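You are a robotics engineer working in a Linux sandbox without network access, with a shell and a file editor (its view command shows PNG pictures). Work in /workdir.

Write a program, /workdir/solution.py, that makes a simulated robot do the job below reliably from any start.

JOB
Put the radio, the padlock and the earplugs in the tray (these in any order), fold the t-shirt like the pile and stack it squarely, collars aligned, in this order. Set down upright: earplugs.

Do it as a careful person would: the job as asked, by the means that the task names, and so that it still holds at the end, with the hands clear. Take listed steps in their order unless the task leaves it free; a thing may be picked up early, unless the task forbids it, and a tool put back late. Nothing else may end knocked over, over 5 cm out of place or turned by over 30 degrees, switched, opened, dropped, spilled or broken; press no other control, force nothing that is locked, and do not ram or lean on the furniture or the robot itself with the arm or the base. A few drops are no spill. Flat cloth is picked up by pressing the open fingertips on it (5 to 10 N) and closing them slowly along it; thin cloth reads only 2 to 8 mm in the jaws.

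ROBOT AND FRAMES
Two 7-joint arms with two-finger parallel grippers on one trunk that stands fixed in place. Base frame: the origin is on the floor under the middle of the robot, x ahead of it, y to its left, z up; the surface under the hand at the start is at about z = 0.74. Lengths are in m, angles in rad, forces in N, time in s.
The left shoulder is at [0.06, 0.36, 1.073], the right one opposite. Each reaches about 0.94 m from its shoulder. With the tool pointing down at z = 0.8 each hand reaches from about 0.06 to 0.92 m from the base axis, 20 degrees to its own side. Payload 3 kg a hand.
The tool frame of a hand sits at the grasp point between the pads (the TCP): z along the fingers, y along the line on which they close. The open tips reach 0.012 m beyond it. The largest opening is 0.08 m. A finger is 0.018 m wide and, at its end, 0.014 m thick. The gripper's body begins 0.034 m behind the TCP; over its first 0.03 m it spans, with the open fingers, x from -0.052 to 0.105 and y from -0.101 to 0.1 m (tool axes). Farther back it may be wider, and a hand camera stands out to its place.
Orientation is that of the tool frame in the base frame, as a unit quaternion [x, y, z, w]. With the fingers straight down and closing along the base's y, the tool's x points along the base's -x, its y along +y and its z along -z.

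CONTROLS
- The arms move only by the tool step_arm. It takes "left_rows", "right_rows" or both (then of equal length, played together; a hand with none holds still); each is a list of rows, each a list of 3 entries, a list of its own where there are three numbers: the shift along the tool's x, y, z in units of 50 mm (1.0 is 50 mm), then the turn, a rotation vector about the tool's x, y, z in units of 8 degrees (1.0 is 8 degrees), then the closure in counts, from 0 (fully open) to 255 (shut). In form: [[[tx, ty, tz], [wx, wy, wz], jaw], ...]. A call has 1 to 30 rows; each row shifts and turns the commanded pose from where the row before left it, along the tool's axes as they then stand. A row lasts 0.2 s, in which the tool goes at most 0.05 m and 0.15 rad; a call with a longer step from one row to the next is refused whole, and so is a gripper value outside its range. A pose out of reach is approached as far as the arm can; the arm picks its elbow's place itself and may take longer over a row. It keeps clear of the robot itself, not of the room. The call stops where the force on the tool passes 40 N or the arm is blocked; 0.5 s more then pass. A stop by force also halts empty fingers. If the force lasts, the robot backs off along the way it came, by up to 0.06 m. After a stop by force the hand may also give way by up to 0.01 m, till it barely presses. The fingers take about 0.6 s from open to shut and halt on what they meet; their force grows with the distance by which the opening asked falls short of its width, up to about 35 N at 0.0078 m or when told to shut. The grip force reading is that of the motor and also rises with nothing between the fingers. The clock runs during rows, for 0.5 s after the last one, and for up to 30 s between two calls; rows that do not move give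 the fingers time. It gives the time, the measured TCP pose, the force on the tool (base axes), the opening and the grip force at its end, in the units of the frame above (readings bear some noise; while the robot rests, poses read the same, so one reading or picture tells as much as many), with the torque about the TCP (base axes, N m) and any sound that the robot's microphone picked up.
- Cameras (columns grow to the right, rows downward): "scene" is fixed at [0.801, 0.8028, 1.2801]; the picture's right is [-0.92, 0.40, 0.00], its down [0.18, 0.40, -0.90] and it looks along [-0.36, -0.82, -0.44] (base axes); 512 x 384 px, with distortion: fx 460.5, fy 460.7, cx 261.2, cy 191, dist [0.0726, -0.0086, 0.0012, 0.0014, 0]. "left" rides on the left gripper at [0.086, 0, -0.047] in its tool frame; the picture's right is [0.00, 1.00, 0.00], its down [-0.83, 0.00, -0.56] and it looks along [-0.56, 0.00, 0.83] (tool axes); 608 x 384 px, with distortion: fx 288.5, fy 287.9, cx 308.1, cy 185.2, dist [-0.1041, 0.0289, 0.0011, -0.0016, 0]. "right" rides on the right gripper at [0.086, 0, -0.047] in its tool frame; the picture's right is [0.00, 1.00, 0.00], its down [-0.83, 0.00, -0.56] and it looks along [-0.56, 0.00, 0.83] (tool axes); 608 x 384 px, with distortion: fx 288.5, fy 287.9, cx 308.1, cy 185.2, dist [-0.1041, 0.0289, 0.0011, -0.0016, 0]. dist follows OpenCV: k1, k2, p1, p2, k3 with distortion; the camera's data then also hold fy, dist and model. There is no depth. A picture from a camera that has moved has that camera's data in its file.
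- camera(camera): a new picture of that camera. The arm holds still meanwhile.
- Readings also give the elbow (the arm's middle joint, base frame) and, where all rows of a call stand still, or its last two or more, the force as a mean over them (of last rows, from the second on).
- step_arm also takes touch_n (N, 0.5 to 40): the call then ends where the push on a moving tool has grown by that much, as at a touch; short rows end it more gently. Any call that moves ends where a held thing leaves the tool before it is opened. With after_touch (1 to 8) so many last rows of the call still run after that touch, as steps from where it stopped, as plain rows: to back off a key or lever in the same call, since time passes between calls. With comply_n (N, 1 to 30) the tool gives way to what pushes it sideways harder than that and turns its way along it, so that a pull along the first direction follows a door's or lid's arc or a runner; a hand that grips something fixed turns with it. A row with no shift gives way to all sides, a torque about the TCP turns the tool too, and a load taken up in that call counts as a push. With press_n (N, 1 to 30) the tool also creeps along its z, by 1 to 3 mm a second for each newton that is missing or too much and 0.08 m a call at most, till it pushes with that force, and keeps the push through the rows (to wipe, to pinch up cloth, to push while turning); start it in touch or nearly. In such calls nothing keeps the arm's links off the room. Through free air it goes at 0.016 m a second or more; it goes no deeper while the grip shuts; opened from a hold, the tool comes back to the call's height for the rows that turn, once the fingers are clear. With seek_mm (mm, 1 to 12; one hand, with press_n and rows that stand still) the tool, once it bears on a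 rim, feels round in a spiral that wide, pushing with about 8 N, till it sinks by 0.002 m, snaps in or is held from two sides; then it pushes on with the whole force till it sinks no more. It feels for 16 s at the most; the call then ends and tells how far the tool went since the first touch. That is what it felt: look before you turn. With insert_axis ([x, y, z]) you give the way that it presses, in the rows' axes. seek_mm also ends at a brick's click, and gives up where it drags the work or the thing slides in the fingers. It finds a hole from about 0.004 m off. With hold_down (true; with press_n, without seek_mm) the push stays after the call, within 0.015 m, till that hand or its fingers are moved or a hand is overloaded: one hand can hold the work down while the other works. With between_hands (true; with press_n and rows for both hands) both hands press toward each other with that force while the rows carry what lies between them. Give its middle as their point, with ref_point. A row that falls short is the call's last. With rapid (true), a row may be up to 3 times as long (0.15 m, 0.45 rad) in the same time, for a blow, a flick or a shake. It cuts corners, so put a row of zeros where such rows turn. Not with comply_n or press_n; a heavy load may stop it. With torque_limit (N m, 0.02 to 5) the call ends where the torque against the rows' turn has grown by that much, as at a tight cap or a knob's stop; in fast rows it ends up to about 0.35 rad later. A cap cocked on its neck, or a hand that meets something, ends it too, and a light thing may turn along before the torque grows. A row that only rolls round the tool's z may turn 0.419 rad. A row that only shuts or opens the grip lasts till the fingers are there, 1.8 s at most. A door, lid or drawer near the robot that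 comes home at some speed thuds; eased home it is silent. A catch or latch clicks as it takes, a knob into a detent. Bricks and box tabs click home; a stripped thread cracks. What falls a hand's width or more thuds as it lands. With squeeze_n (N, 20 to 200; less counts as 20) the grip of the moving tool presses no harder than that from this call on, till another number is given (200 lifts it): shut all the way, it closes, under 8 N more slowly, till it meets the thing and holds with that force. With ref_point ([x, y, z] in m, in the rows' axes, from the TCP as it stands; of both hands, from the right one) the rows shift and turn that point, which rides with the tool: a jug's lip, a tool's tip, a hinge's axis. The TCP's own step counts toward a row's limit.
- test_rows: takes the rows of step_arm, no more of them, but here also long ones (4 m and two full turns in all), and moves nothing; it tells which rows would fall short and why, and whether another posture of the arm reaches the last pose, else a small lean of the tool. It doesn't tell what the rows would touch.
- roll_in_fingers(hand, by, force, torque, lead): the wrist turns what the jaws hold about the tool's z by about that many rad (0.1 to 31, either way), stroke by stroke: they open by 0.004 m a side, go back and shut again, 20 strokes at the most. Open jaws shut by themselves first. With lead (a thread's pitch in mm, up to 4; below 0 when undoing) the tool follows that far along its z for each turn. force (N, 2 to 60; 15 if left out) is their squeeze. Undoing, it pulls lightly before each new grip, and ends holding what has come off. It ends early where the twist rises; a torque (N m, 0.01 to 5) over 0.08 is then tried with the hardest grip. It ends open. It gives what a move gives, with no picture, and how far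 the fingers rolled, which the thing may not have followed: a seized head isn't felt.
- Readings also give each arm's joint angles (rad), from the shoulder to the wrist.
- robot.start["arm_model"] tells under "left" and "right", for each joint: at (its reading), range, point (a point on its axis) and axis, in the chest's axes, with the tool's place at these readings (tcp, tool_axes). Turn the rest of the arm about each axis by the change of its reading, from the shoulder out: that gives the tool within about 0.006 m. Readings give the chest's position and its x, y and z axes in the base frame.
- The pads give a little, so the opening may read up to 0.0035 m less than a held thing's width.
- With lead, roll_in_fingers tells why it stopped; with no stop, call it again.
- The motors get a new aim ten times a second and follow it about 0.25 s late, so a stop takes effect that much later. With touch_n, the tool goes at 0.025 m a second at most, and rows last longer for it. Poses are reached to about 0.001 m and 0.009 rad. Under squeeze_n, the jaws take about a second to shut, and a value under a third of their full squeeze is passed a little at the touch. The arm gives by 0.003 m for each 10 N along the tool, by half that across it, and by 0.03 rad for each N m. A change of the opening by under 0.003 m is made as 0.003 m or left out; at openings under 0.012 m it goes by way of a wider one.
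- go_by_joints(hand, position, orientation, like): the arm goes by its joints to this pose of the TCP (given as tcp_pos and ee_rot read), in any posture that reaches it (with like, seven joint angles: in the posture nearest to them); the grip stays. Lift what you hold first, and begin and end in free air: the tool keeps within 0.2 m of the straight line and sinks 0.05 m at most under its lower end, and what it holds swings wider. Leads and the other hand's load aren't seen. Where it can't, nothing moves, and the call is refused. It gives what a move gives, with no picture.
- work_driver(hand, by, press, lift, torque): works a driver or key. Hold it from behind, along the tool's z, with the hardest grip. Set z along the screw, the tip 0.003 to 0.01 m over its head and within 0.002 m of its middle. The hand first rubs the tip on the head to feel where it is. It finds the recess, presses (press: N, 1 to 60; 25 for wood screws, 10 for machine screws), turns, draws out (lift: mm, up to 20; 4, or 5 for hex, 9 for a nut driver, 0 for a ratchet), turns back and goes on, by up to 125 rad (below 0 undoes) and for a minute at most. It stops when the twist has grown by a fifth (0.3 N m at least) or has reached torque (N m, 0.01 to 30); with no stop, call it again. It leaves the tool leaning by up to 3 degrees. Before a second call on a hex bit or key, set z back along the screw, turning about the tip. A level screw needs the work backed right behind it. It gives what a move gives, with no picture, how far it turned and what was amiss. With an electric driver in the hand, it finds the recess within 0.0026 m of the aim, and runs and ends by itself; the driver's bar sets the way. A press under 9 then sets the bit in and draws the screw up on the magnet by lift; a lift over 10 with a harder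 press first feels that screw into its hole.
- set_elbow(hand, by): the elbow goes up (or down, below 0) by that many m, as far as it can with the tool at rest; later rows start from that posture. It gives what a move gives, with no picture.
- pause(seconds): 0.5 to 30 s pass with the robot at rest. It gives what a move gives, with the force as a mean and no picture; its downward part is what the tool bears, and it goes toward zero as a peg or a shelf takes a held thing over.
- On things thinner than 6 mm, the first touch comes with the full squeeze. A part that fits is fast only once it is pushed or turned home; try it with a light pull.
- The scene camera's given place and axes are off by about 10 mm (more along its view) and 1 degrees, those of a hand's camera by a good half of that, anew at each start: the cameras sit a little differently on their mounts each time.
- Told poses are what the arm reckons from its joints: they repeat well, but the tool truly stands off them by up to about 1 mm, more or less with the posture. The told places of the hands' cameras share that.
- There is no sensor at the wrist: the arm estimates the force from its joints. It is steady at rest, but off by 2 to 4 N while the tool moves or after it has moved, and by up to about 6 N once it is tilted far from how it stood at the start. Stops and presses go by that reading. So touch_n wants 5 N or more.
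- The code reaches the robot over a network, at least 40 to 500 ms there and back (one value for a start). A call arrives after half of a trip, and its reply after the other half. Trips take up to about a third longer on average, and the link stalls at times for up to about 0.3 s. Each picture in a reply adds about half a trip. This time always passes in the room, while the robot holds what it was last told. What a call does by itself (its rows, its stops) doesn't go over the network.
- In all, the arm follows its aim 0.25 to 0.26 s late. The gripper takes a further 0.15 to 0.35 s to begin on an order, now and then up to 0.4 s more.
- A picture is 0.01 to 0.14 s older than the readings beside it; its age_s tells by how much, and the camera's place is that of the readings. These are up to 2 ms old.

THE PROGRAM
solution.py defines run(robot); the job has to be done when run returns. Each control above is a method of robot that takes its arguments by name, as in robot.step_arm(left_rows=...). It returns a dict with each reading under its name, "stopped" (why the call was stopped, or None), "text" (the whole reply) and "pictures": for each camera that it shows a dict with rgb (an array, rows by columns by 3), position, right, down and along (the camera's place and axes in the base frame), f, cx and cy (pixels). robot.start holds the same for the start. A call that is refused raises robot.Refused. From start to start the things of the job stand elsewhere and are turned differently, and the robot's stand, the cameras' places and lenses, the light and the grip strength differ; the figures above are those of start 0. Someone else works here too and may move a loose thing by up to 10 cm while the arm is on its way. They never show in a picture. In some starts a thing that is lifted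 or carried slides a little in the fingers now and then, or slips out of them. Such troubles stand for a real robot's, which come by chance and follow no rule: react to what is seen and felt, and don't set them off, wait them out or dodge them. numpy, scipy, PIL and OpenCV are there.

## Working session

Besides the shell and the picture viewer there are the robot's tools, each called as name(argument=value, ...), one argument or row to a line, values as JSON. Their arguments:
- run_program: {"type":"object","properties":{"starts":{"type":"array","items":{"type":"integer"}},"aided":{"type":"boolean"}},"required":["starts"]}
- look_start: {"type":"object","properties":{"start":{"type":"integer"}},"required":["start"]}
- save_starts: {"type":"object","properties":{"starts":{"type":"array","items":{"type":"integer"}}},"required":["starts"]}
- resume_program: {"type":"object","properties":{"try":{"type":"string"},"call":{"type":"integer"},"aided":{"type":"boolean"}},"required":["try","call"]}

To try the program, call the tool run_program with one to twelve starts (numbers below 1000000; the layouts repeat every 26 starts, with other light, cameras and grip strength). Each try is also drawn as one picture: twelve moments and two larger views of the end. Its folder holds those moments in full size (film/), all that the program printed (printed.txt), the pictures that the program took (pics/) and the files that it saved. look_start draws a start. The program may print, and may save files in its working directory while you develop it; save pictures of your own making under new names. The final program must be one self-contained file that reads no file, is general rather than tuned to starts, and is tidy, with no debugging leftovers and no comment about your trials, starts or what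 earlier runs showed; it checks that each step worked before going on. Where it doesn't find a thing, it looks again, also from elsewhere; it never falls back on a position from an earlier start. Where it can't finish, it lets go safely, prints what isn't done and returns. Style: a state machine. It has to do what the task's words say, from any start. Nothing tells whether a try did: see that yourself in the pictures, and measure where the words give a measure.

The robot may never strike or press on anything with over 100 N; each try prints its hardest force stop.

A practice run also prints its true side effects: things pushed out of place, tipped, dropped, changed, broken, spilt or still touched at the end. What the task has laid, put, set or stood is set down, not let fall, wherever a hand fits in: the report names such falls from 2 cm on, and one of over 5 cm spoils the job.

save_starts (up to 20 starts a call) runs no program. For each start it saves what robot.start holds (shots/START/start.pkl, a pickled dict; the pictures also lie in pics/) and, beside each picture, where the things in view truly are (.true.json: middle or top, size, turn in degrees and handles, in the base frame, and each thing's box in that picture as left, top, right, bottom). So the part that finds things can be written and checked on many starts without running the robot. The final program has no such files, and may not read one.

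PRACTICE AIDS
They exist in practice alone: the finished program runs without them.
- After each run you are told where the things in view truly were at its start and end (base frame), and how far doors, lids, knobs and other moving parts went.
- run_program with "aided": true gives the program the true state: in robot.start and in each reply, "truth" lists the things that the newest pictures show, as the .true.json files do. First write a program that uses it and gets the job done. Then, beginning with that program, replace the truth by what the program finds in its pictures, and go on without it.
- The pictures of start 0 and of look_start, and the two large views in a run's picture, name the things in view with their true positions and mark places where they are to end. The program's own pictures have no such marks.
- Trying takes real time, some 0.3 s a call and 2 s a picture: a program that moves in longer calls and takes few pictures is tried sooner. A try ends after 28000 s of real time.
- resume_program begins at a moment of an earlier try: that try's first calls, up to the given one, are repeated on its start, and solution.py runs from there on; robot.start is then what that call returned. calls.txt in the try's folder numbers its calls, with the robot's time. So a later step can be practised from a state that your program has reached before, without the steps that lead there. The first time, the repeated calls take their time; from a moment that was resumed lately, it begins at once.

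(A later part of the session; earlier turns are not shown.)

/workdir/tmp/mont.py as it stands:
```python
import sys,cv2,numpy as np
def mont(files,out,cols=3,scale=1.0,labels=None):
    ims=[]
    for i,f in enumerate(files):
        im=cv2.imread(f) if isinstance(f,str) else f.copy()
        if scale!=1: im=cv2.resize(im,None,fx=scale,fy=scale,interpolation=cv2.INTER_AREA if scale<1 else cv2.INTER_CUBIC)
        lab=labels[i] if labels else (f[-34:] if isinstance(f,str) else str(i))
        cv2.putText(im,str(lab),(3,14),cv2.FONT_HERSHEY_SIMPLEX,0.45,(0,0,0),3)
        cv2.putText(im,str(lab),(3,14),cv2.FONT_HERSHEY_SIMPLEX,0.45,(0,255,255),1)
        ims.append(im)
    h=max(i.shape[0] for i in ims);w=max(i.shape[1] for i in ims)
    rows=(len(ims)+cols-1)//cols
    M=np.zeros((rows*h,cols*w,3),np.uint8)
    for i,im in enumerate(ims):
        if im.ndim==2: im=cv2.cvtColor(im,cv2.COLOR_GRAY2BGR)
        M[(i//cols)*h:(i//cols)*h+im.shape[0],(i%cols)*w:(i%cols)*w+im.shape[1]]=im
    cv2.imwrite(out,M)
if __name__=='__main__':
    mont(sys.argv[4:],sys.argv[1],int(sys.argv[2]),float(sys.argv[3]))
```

View /workdir/tmp/a.png

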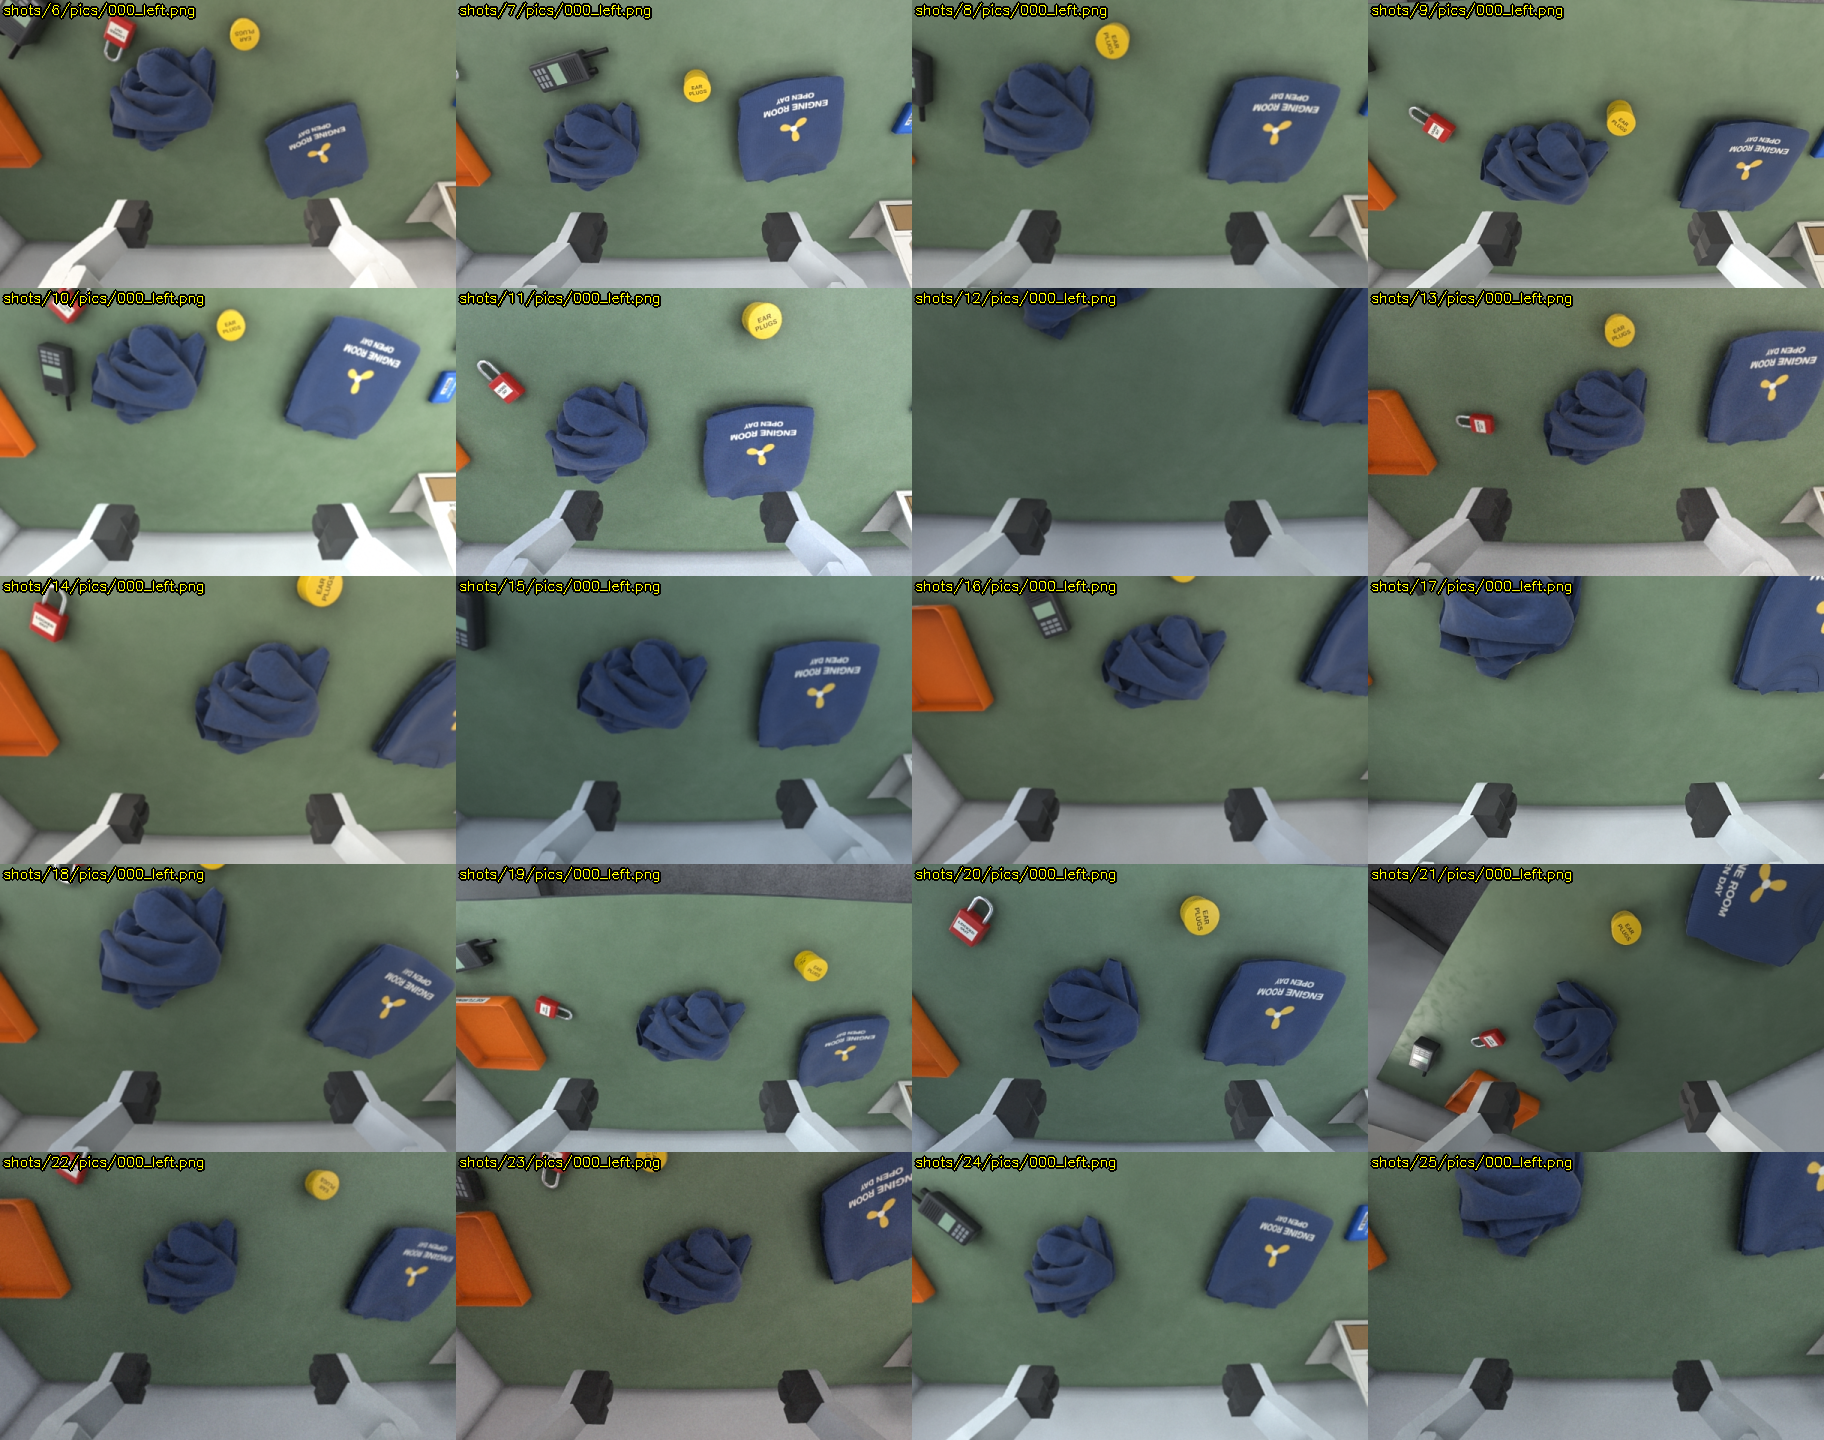

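```bash
cd /workdir; mkdir -p dev; cat > dev/base.py <<'E'
import math
import time
import cv2
import numpy as np
from scipy.spatial.transform import Rotation as Rot

HANDS = ("left", "right")
DOWN = np.array([[-1.0, 0, 0], [0, 1.0, 0], [0, 0, -1.0]])
CAM_POS = np.array([0.086, 0.0, -0.047])
CAM_ALONG = np.array([-0.562, 0.0, 0.827])


def rz(a):
    return Rot.from_rotvec([0, 0, a]).as_matrix()


def rv(v):
    return Rot.from_rotvec(np.asarray(v, float)).as_matrix()


def tool(yaw=0.0, pitch=0.0, roll=0.0):
    """Fingers down, pitched outward (away from the camera side), then turned about the vertical."""
    return rz(yaw) @ rv([0, -pitch, 0]) @ rv([roll, 0, 0]) @ DOWN


class Bot:
    def __init__(self, robot):
        self.r = robot
        self.last = robot.start
        self.jaw = {h: (0 if robot.start[h + "_finger_gap"] > 0.07 else 255) for h in HANDS}
        self.t0 = time.time()
        self.n = 0

    def pos(self, h):
        return np.array(self.last[h + "_tcp_pos"], float)

    def rot(self, h):
        return Rot.from_quat(self.last[h + "_ee_rot"]).as_matrix()

    def gap(self, h):
        return self.last[h + "_finger_gap"]

    def force(self, h):
        return np.array(self.last[h + "_contact_force"], float)

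    def log(self, tag):
        s = self.last
        print(f"[{s['clock']:.1f}|{time.time()-self.t0:.0f}s] {tag} stop={s['stopped']}", *[
            f"{h[0]}:{np.round(self.pos(h),3)} g{self.gap(h):.4f} F{np.round(self.force(h),1)}" for h in HANDS], flush=True)

    def rows(self, h, poses, jaws):
        p, R = self.pos(h), self.rot(h)
        out = []
        for (q, S), j in zip(poses, jaws):
            out.append([list(map(float, R.T @ (q - p) / 0.05)),
                        list(map(float, Rot.from_matrix(R.T @ S).as_rotvec() / math.radians(8))), int(j)])
            p, R = q, S
        return out

    def play(self, paths, jaws=None, **opts):
        """paths: hand -> list of (position, rotation), one a row."""
        n = len(next(iter(paths.values())))
        for a in range(0, n, 30):
            kw = {}
            for h, path in paths.items():
                js = jaws[h][a:a + 30] if jaws and h in jaws else [self.jaw[h]] * len(path[a:a + 30])
                kw[h + "_rows"] = self.rows(h, path[a:a + 30], js)
                self.jaw[h] = js[-1]
            self.last = self.r.step_arm(**kw, **opts)
            if self.last["stopped"]:
                break
        return self.last

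    def move(self, goals, step=0.045, turn=0.14, jaw=None, **opts):
        """goals: hand -> list of (position, rotation) waypoints (equal counts)."""
        goals = {h: (g if isinstance(g, list) else [g]) for h, g in goals.items()}
        cur = {h: (self.pos(h), self.rot(h)) for h in goals}
        paths = {h: [] for h in goals}
        for k in range(len(next(iter(goals.values())))):
            n = 1
            seg = {}
            for h in goals:
                q, S = goals[h][k]
                q = cur[h][0] if q is None else np.asarray(q, float)
                S = cur[h][1] if S is None else S
                w = Rot.from_matrix(cur[h][1].T @ S).as_rotvec()
                seg[h] = (q, S, w)
                n = max(n, math.ceil(np.linalg.norm(q - cur[h][0]) / step), math.ceil(np.linalg.norm(w) / turn))
            for h, (q, S, w) in seg.items():
                p, R = cur[h]
                paths[h] += [(p + (q - p) * i / n, R @ rv(w * i / n)) for i in range(1, n + 1)]
                cur[h] = (q, S)
        for h, j in (jaw or {}).items():
            self.jaw[h] = j
        self.play(paths, **opts)
        self.log("move")
        return self.last

    def grip(self, jaws, rows=1, **opts):
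        kw = {h + "_rows": [[[0, 0, 0], [0, 0, 0], int(j)]] * rows for h, j in jaws.items()}
        self.jaw.update(jaws)
        self.last = self.r.step_arm(**kw, **opts)
        self.log("grip")
        return self.last

    def look(self, cam):
        res = self.r.camera(camera=cam)
        if "truth" in res:
            self.truth = res["truth"]
        return res["pictures"][cam]

    def shirt(self):
        t = self.last.get("truth")
        return t
E
cat > dev/e1.py <<'E'

def run(robot):
    b = Bot(robot)
    print(robot.start.get("truth"))
    T = robot.start["truth"]
    T = T["things"] if isinstance(T, dict) else T
    sh = [t for t in T if t["name"] == "blue t-shirt"][0]
    b.move({"left": ([0.45, 0.40, 1.35], tool(0, -0.3)), "right": ([0.45, -0.2, 1.35], tool(0, -0.3))})
    print(b.last["text"], list(b.last["pictures"]), b.last.keys())
    b.look("left"); b.log("look"); b.look("right"); b.log("look")
    c = np.array(sh["centre"])
    b.move({"left": ([c[0]-0.04, c[1], 0.95], tool(0, -0.55)), "right": ([0.4, -0.4, 1.25], tool(0, 0))})
    b.look("left"); b.log("look")
    k = np.array(sh["corners"][0])
    k = k + (c - k) / np.linalg.norm(c - k) * 0.015
    yaw = math.atan2(c[1]-k[1], c[0]-k[0])
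    b.move({"left": [([k[0], k[1], 0.88], tool(yaw)), ([k[0], k[1], 0.79], None)]}, jaw={"left": 100})
    b.look("left")
    b.move({"left": ([k[0], k[1], 0.74], None)}, touch_n=6)
    print(b.last["text"])
    b.grip({"left": 255}, rows=6, press_n=6)
    print(b.last["text"])
    b.move({"left": ([0.6, 0.1, 1.0], tool(0))})
    b.look("scene")
    b.move({"left": ([0.6, 0.1, 1.4], tool(0)), "right": ([0.45, -0.35, 1.1], tool(math.radians(70), 0.9))})
    b.look("scene"); b.look("right"); b.look("left")
    print(b.last["text"])
    print(b.truth)
E
cat dev/base.py dev/e1.py > solution.py
```

```text
(no output)
```

run_program(
  starts=[4],
  aided=true,
)

```text
start 4: the program ran to its end; ended at 21 s after 15 calls; force stops 0; side effects: shirt is still touched; picture: runs/003_start4/film.png
truly, at the start (base frame, m): radio middle [0.594, -0.074, 0.755], turned -19.0 degrees; shirt tray top [0.74, -0.4, 0.744], turned -90.0 degrees; padlock middle [0.661, -0.209, 0.75], turned -31.0 degrees; earplugs middle [0.738, 0.217, 0.762], turned -121.0 degrees; blue t-shirt middle [0.722, 0.061, 0.77], its own corners (two of the hem, then the upper outer ends) [[0.647, 0.09, 0.742], [0.708, 0.033, 0.744], [0.701, -0.023, 0.741], [0.677, 0.155, 0.741]], the middle of its top edge [0.818, 0.025, 0.749], 18% lying open; folded blue t-shirt middle [0.753, 0.442, 0.771], turned -64.0 degrees; folded blue t-shirt middle [0.76, 0.45, 0.75], turned -67.0 degrees; tray middle [0.74, -0.4, 0.76], turned -90.0 degrees
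truly, at the end (base frame, m): radio middle [0.594, -0.074, 0.755], turned -19.0 degrees; shirt tray top [0.74, -0.4, 0.744], turned -90.0 degrees; padlock middle [0.661, -0.209, 0.75], turned -31.0 degrees; earplugs middle [0.738, 0.217, 0.762], turned -121.0 degrees; blue t-shirt middle [0.618, 0.098, 0.964], its own corners (two of the hem, then the upper outer ends) [[0.613, 0.169, 0.917], [0.624, 0.035, 0.742], [0.596, 0.069, 0.741], [0.61, 0.07, 1.166]], the middle of its top edge [0.635, 0.182, 0.949], 11% lying open
 -0.077, 1.583, -0.031]
right_elbow: [-0.0692, -0.3808, 1.3719]
left joints allow a turn about the tool's z of: [3.665, -3.142]
chest position: [-0.0002, -0.0001, 1.0729]
chest axes: [[1.0, 0.0, 0.0002], [0.0, 1.0, 0.0], [-0.0002, 0.0, 1.0]]
[17.0|62s] move stop=None l:[0.6   0.099 0.997] g0.0041 F[ 0.3 -0.6 -2.4] r:[ 0.401 -0.399  1.249] g0.0799 F[ 0.1 -0.4 -0.5]
[20.1|104s] move stop=stopped in row 8 (right hand): the arm was blocked (forearm on something outside); the commanded pose is now the measured one l:[0.6   0.101 1.21 ] g0.0041 F[ 0.1 -0.9 -1.4] r:[ 0.427 -0.374  1.17 ] g0.0799 F[ 1.  -0.7  1.5]
clock: 20.1
left_tcp_pos: [0.6003, 0.1008, 1.2104]
left_ee_rot: [0.003, 1.0, -0.002, 0.002]
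left_contact_force: [0.1, -0.9, -1.4]
left_moment: [0.13, 0.0, -0.1]
left_finger_gap: 0.0041
left_grip_force: 13.1
left_joint angles: [0.346, 0.12, 0.11, 1.56, -0.012, 1.457, 0.45]
left_elbow: [0.1689, 0.3109, 1.377]
right_tcp_pos: [0.4272, -0.3735, 1.1701]
right_ee_rot: [-0.292, 0.927, 0.138, 0.192]
right_contact_force: [1.0, -0.7, 1.5]
right_moment: [-0.19, -0.03, 0.09]
right_finger_gap: 0.0799
right_grip_force: 0.0
right_joint angles: [0.25, -0.826, -0.379, 2.599, 0.134, 1.059, -0.712]
right_elbow: [-0.107, -0.4341, 1.3439]
left joints allow a turn about the tool's z of: [4.014, -1.571]
right joints allow a turn about the tool's z of: [3.316, -3.84]
the right forearm leant on something, up to 27 N
chest position: [0.0, -0.0001, 1.0729]
chest axes: [[1.0, 0.0, 0.0], [0.0, 1.0, 0.0], [0.0, 0.0, 1.0]]
stops so far: 1
stopped in row 8 (right hand): the arm was blocked (forearm on something outside); the commanded pose is now the measured one
[{'name': 'radio', 'centre': [0.594, -0.074, 0.755], 'size': [0.05, 0.138, 0.03], 'yaw': -19.0, 'tilt': 0, 'foot_top_z': [0.74, 0.77]}, {'name': 'shirt tray', 'top': [0.74, -0.4, 0.744], 'size': [0.184, 0.204], 'yaw': -90.0}, {'name': 'padlock', 'centre': [0.661, -0.209, 0.75], 'size': [0.038, 0.081, 0.02], 'yaw': -31.0, 'tilt': 0, 'foot_top_z': [0.74, 0.76]}, {'name': 'earplugs', 'centre': [0.738, 0.217, 0.762], 'size': [0.044, 0.044, 0.045], 'yaw': -121.0, 'tilt': 0, 'foot_top_z': [0.74, 0.785]}, {'name': 'blue t-shirt', 'centre': [0.619, 0.097, 0.964], 'corners': [[0.54, 0.065, 0.863], [0.626, 0.011, 0.766], [0.712, 0.127, 0.815], [0.636, 0.182, 0.949]], 'top_z': 1.215, 'own_corners': [[0.613, 0.17, 0.917], [0.624, 0.035, 0.742], [0.596, 0.069, 0.741], [0.61, 0.07, 1.166]], 'lies_open': 0.11, 'neck': [0.636, 0.182, 0.949]}]
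```

```bash
cd /workdir; ls runs/003_start4 runs/003_start4/*/; cat runs/003_start4/calls.txt; grep -E '^\[[0-9]' runs/003_start4/printed.txt | cut -c1-220; sed -n 2,30p runs/003_start4/printed.txt | cut -c1-700; python3 tmp/mont.py tmp/a.png 3 1 runs/003_start4/pics/*.png
```

```text
runs/003_start4:
calls.txt
film
film.png
pics
printed.txt
solution.py

runs/003_start4/film/:
00_0s.png
01_0s.png
02_7s.png
03_7s.png
04_12s.png
05_12s.png
06_17s.png
07_17s.png
08_20s.png
09_20s.png
10_21s.png
11_21s.png

runs/003_start4/pics/:
000_left.json
000_left.png
000_right.json
000_right.png
000_scene.json
000_scene.png
002_left.json
002_left.png
003_right.json
003_right.png
006_left.json
006_left.png
008_left.json
008_left.png
013_scene.json
013_scene.png
015_scene.json
015_scene.png
016_right.json
016_right.png
017_left.json
017_left.png
1 2.6 s step_arm
2 2.7 s camera
3 2.9 s camera
4 6.5 s step_arm
5 6.7 s camera
6 9.5 s step_arm
7 9.7 s camera
8 12.2 s step_arm
9 15.0 s step_arm
10 17.0 s step_arm
11 17.1 s camera
12 20.1 s step_arm
13 20.2 s camera
14 20.4 s camera
15 20.6 s camera
[2.6|3s] move stop=None l:[0.45 0.4  1.35] g0.0799 F[-1.5 -2.1 -0.7] r:[ 0.449 -0.201  1.351] g0.0799 F[-0.4 -1.8  1.2]
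[2.6|4s] look stop=None l:[0.45 0.4  1.35] g0.0799 F[-1.5 -2.1 -0.7] r:[ 0.449 -0.201  1.351] g0.0799 F[-0.4 -1.8  1.2]
[2.6|5s] look stop=None l:[0.45 0.4  1.35] g0.0799 F[-1.5 -2.1 -0.7] r:[ 0.449 -0.201  1.351] g0.0799 F[-0.4 -1.8  1.2]
[6.5|9s] move stop=None l:[0.677 0.062 0.945] g0.0799 F[-0.5 -0.5 -1.1] r:[ 0.401 -0.399  1.25 ] g0.0799 F[-0.2 -0.8  1. ]
[6.5|10s] look stop=None l:[0.677 0.062 0.945] g0.0799 F[-0.5 -0.5 -1.1] r:[ 0.401 -0.399  1.25 ] g0.0799 F[-0.2 -0.8  1. ]
[9.5|12s] move stop=None l:[0.649 0.154 0.791] g0.0490 F[-1.1 -0.7 -1.7] r:[ 0.401 -0.399  1.25 ] g0.0799 F[1.8 0.7 1.5]
[12.2|22s] move stop=stopped in row 2 (left hand): the force on the tool changed by as much as was asked; the commanded pose now lies on the row's line, as far along as the tool got l:[0.65  0.154 0.757] g0.0490 F[-0.5 -
[15.0|41s] grip stop=None l:[0.65  0.154 0.756] g0.0043 F[-1.   0.5  6.2] r:[ 0.401 -0.399  1.25 ] g0.0799 F[ 0.5 -0.2  0.6]
[17.0|62s] move stop=None l:[0.6   0.099 0.997] g0.0041 F[ 0.3 -0.6 -2.4] r:[ 0.401 -0.399  1.249] g0.0799 F[ 0.1 -0.4 -0.5]
[20.1|104s] move stop=stopped in row 8 (right hand): the arm was blocked (forearm on something outside); the commanded pose is now the measured one l:[0.6   0.101 1.21 ] g0.0041 F[ 0.1 -0.9 -1.4] r:[ 0.427 -0.374  1.17 ]
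[2.6|3s] move stop=None l:[0.45 0.4  1.35] g0.0799 F[-1.5 -2.1 -0.7] r:[ 0.449 -0.201  1.351] g0.0799 F[-0.4 -1.8  1.2]
clock: 2.6
left_tcp_pos: [0.4497, 0.4, 1.3499]
left_ee_rot: [-0.002, 0.989, -0.003, -0.145]
left_contact_force: [-1.5, -2.1, -0.7]
left_moment: [0.12, -0.27, -0.1]
left_finger_gap: 0.0799
left_grip_force: 0.0
left_joint angles: [-0.002, -0.211, -0.072, 1.532, -0.035, 2.11, -0.08]
left_elbow: [0.074, 0.3661, 1.399]
right_tcp_pos: [0.4493, -0.2007, 1.3509]
right_ee_rot: [0.002, 0.989, 0.0, -0.147]
right_contact_force: [-0.4, -1.8, 1.2]
right_moment: [0.19, -0.12, -0.02]
right_finger_gap: 0.0799
right_grip_force: 0.1
right_joint angles: [0.204, -0.129, 0.112, 1.447, 0.12, 2.103, 0.365]
right_elbow: [0.0981, -0.343, 1.3968]
left joints allow a turn about the tool's z of: [3.665, -2.094]
right joints allow a turn about the tool's z of: [1.745, -4.014]
chest position: [0.0, -0.0003, 1.0729]
chest axes: [[1.0, 0.0002, 0.0], [-0.0002, 1.0, 0.0002], [0.0, -0.0002, 1.0]] [] dict_keys(['stopped', 'text', 'clock', 'left_tcp_pos', 'left_ee_rot', 'left_contact_force', 'left_moment', 'left_finger_gap', 'left_grip_force', 'left_joint angles', 'left_elbow', 'right_tcp_pos', 'right_ee_rot', 'right_contact_force', 'right_moment', 'right_finger_gap', 'right_grip_force', 'right_joint angles', 'right_elbow', "left joints allow a turn about the tool's z of", "right joints allow a turn about the tool's z of", 'chest position', 'chest axes', 'truth', 'pictures'])
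[2.6|4s] look stop=None l:[0.45 0.4  1.35] g0.0799 F[-1.5 -2.1 -0.7] r:[ 0.449 -0.201  1.351] g0.0799 F[-0.4 -1.8  1.2]
[2.6|5s] look stop=None l:[0.45 0.4  1.35] g0.0799 F[-1.5 -2.1 -0.7] r:[ 0.449 -0.201  1.351] g0.0799 F[-0.4 -1.8  1.2]
[6.5|9s] move stop=None l:[0.677 0.062 0.945] g0.0799 F[-0.5 -0.5 -1.1] r:[ 0.401 -0.399  1.25 ] g0.0799 F[-0.2 -0.8  1. ]
[6.5|10s] look stop=None l:[0.677 0.062 0.945] g0.0799 F[-0.5 -0.5 -1.1] r:[ 0.401 -0.399  1.25 ] g0.0799 F[-0.2 -0.8  1. ]
[9.5|12s] move stop=None l:[0.649 0.154 0.791] g0.0490 F[-1.1 -0.7 -1.7] r:[ 0.401 -0.399  1.25 ] g0.0799 F[1.8 0.7 1.5]
[12.2|22s] move stop=stopped in row 2 (left hand): the force on the tool changed by as much as was asked; the commanded pose now lies on the row's line, as far along as the tool got l:[0.65  0.154 0.757] g0.0490 F[-0.5 -0.5  0.3] r:[ 0.401 -0.399  1.25 ] g0.0799 F[0.  0.1 1.1]
clock: 12.2
```

View /workdir/runs/003_start4/film.png

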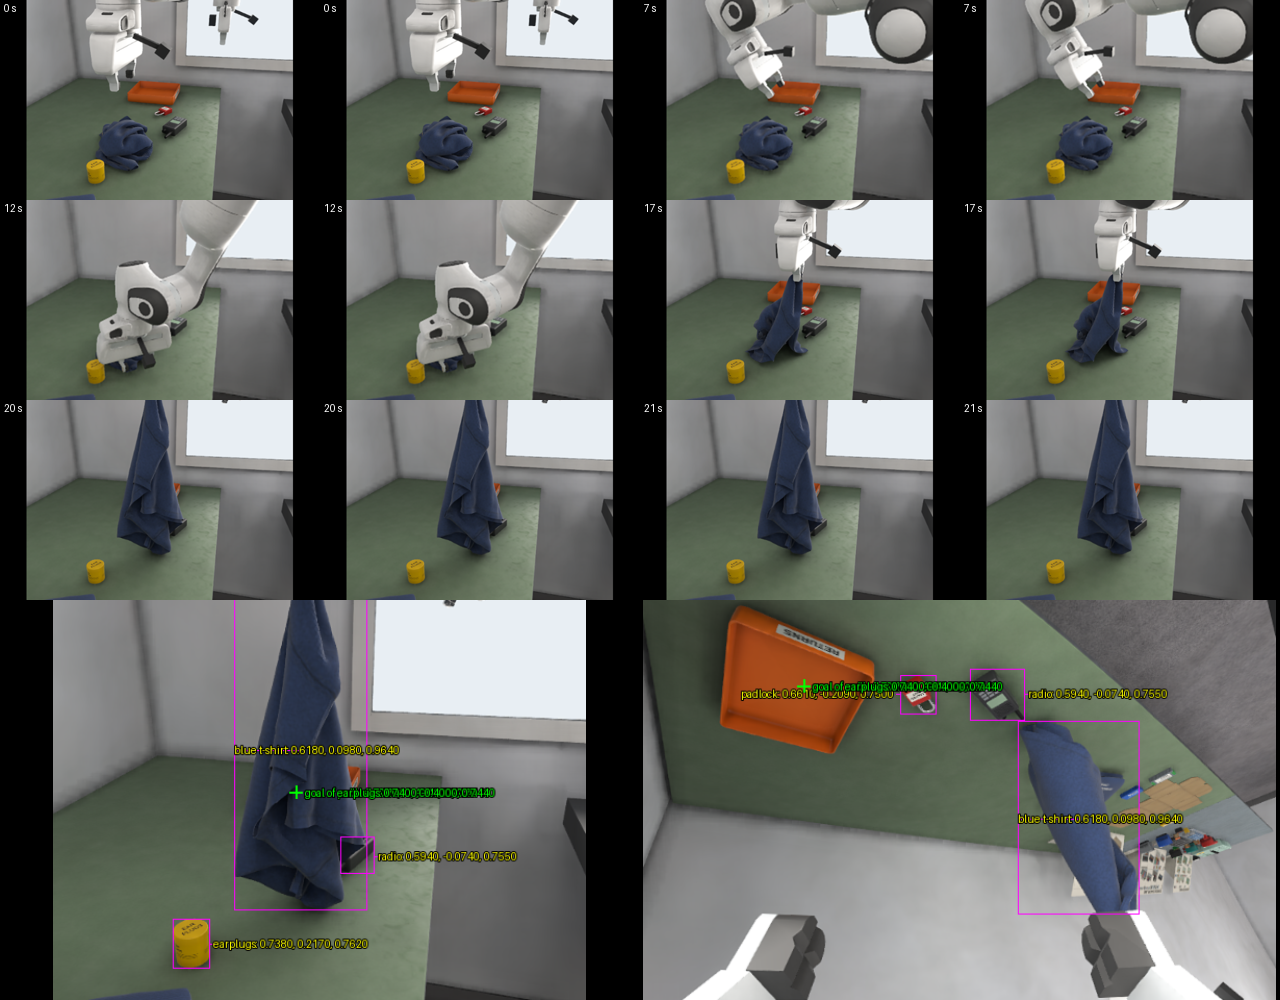

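View /workdir/tmp/a.png

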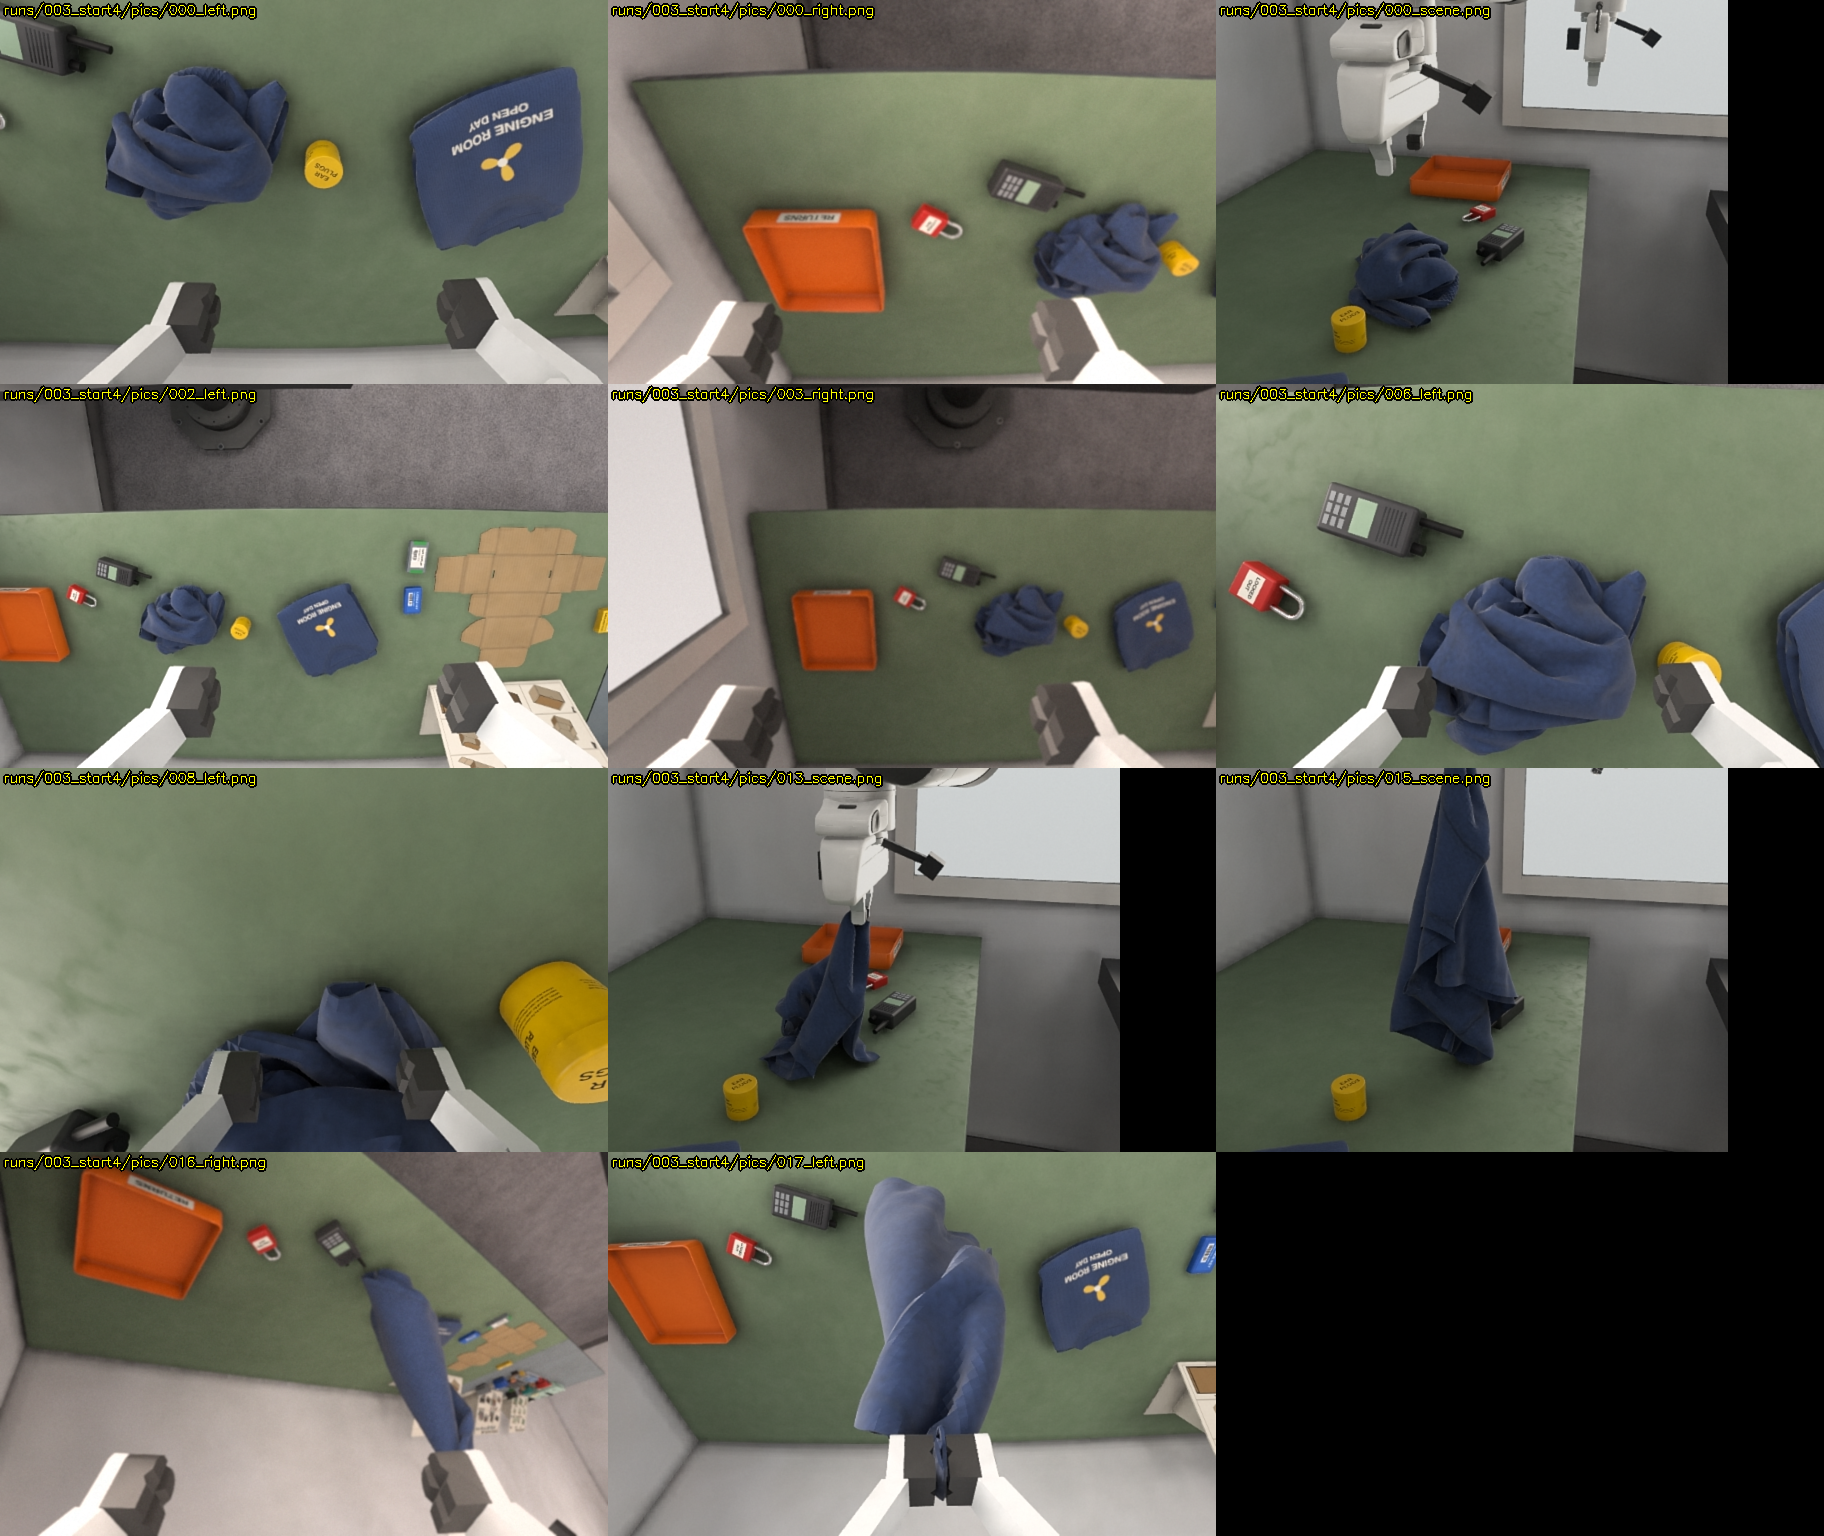

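```bash
cd /workdir; cat > dev/e2.py <<'E'
import pickle
def run(robot):
    b = Bot(robot)
    out = []
    def both():
        for h in HANDS:
            p = b.look(h)
            out.append((h, p, {k: v for k, v in b.last.items() if k not in ("pictures",)}))
        print(b.last["left_joint angles"], b.last["right_joint angles"], b.last["right_elbow"])
    b.move({"left": ([0.45, 0.30, 1.33], tool(0, -0.15)), "right": ([0.45, -0.22, 1.33], tool(0, -0.15))})
    both()
    b.move({"left": ([0.60, 0.42, 1.12], tool(-1.2, -0.1)), "right": ([0.58, -0.12, 1.12], tool(-1.2, 0))})
    both()
    b.move({"left": ([0.60, 0.20, 1.12], tool(1.2, -0.1)), "right": ([0.58, -0.26, 1.12], tool(1.2, 0))})
    both()
    pickle.dump((out, b.truth), open("survey.pkl", "wb"))
E
cat dev/base.py dev/e2.py > solution.py
```

```text
(no output)
```

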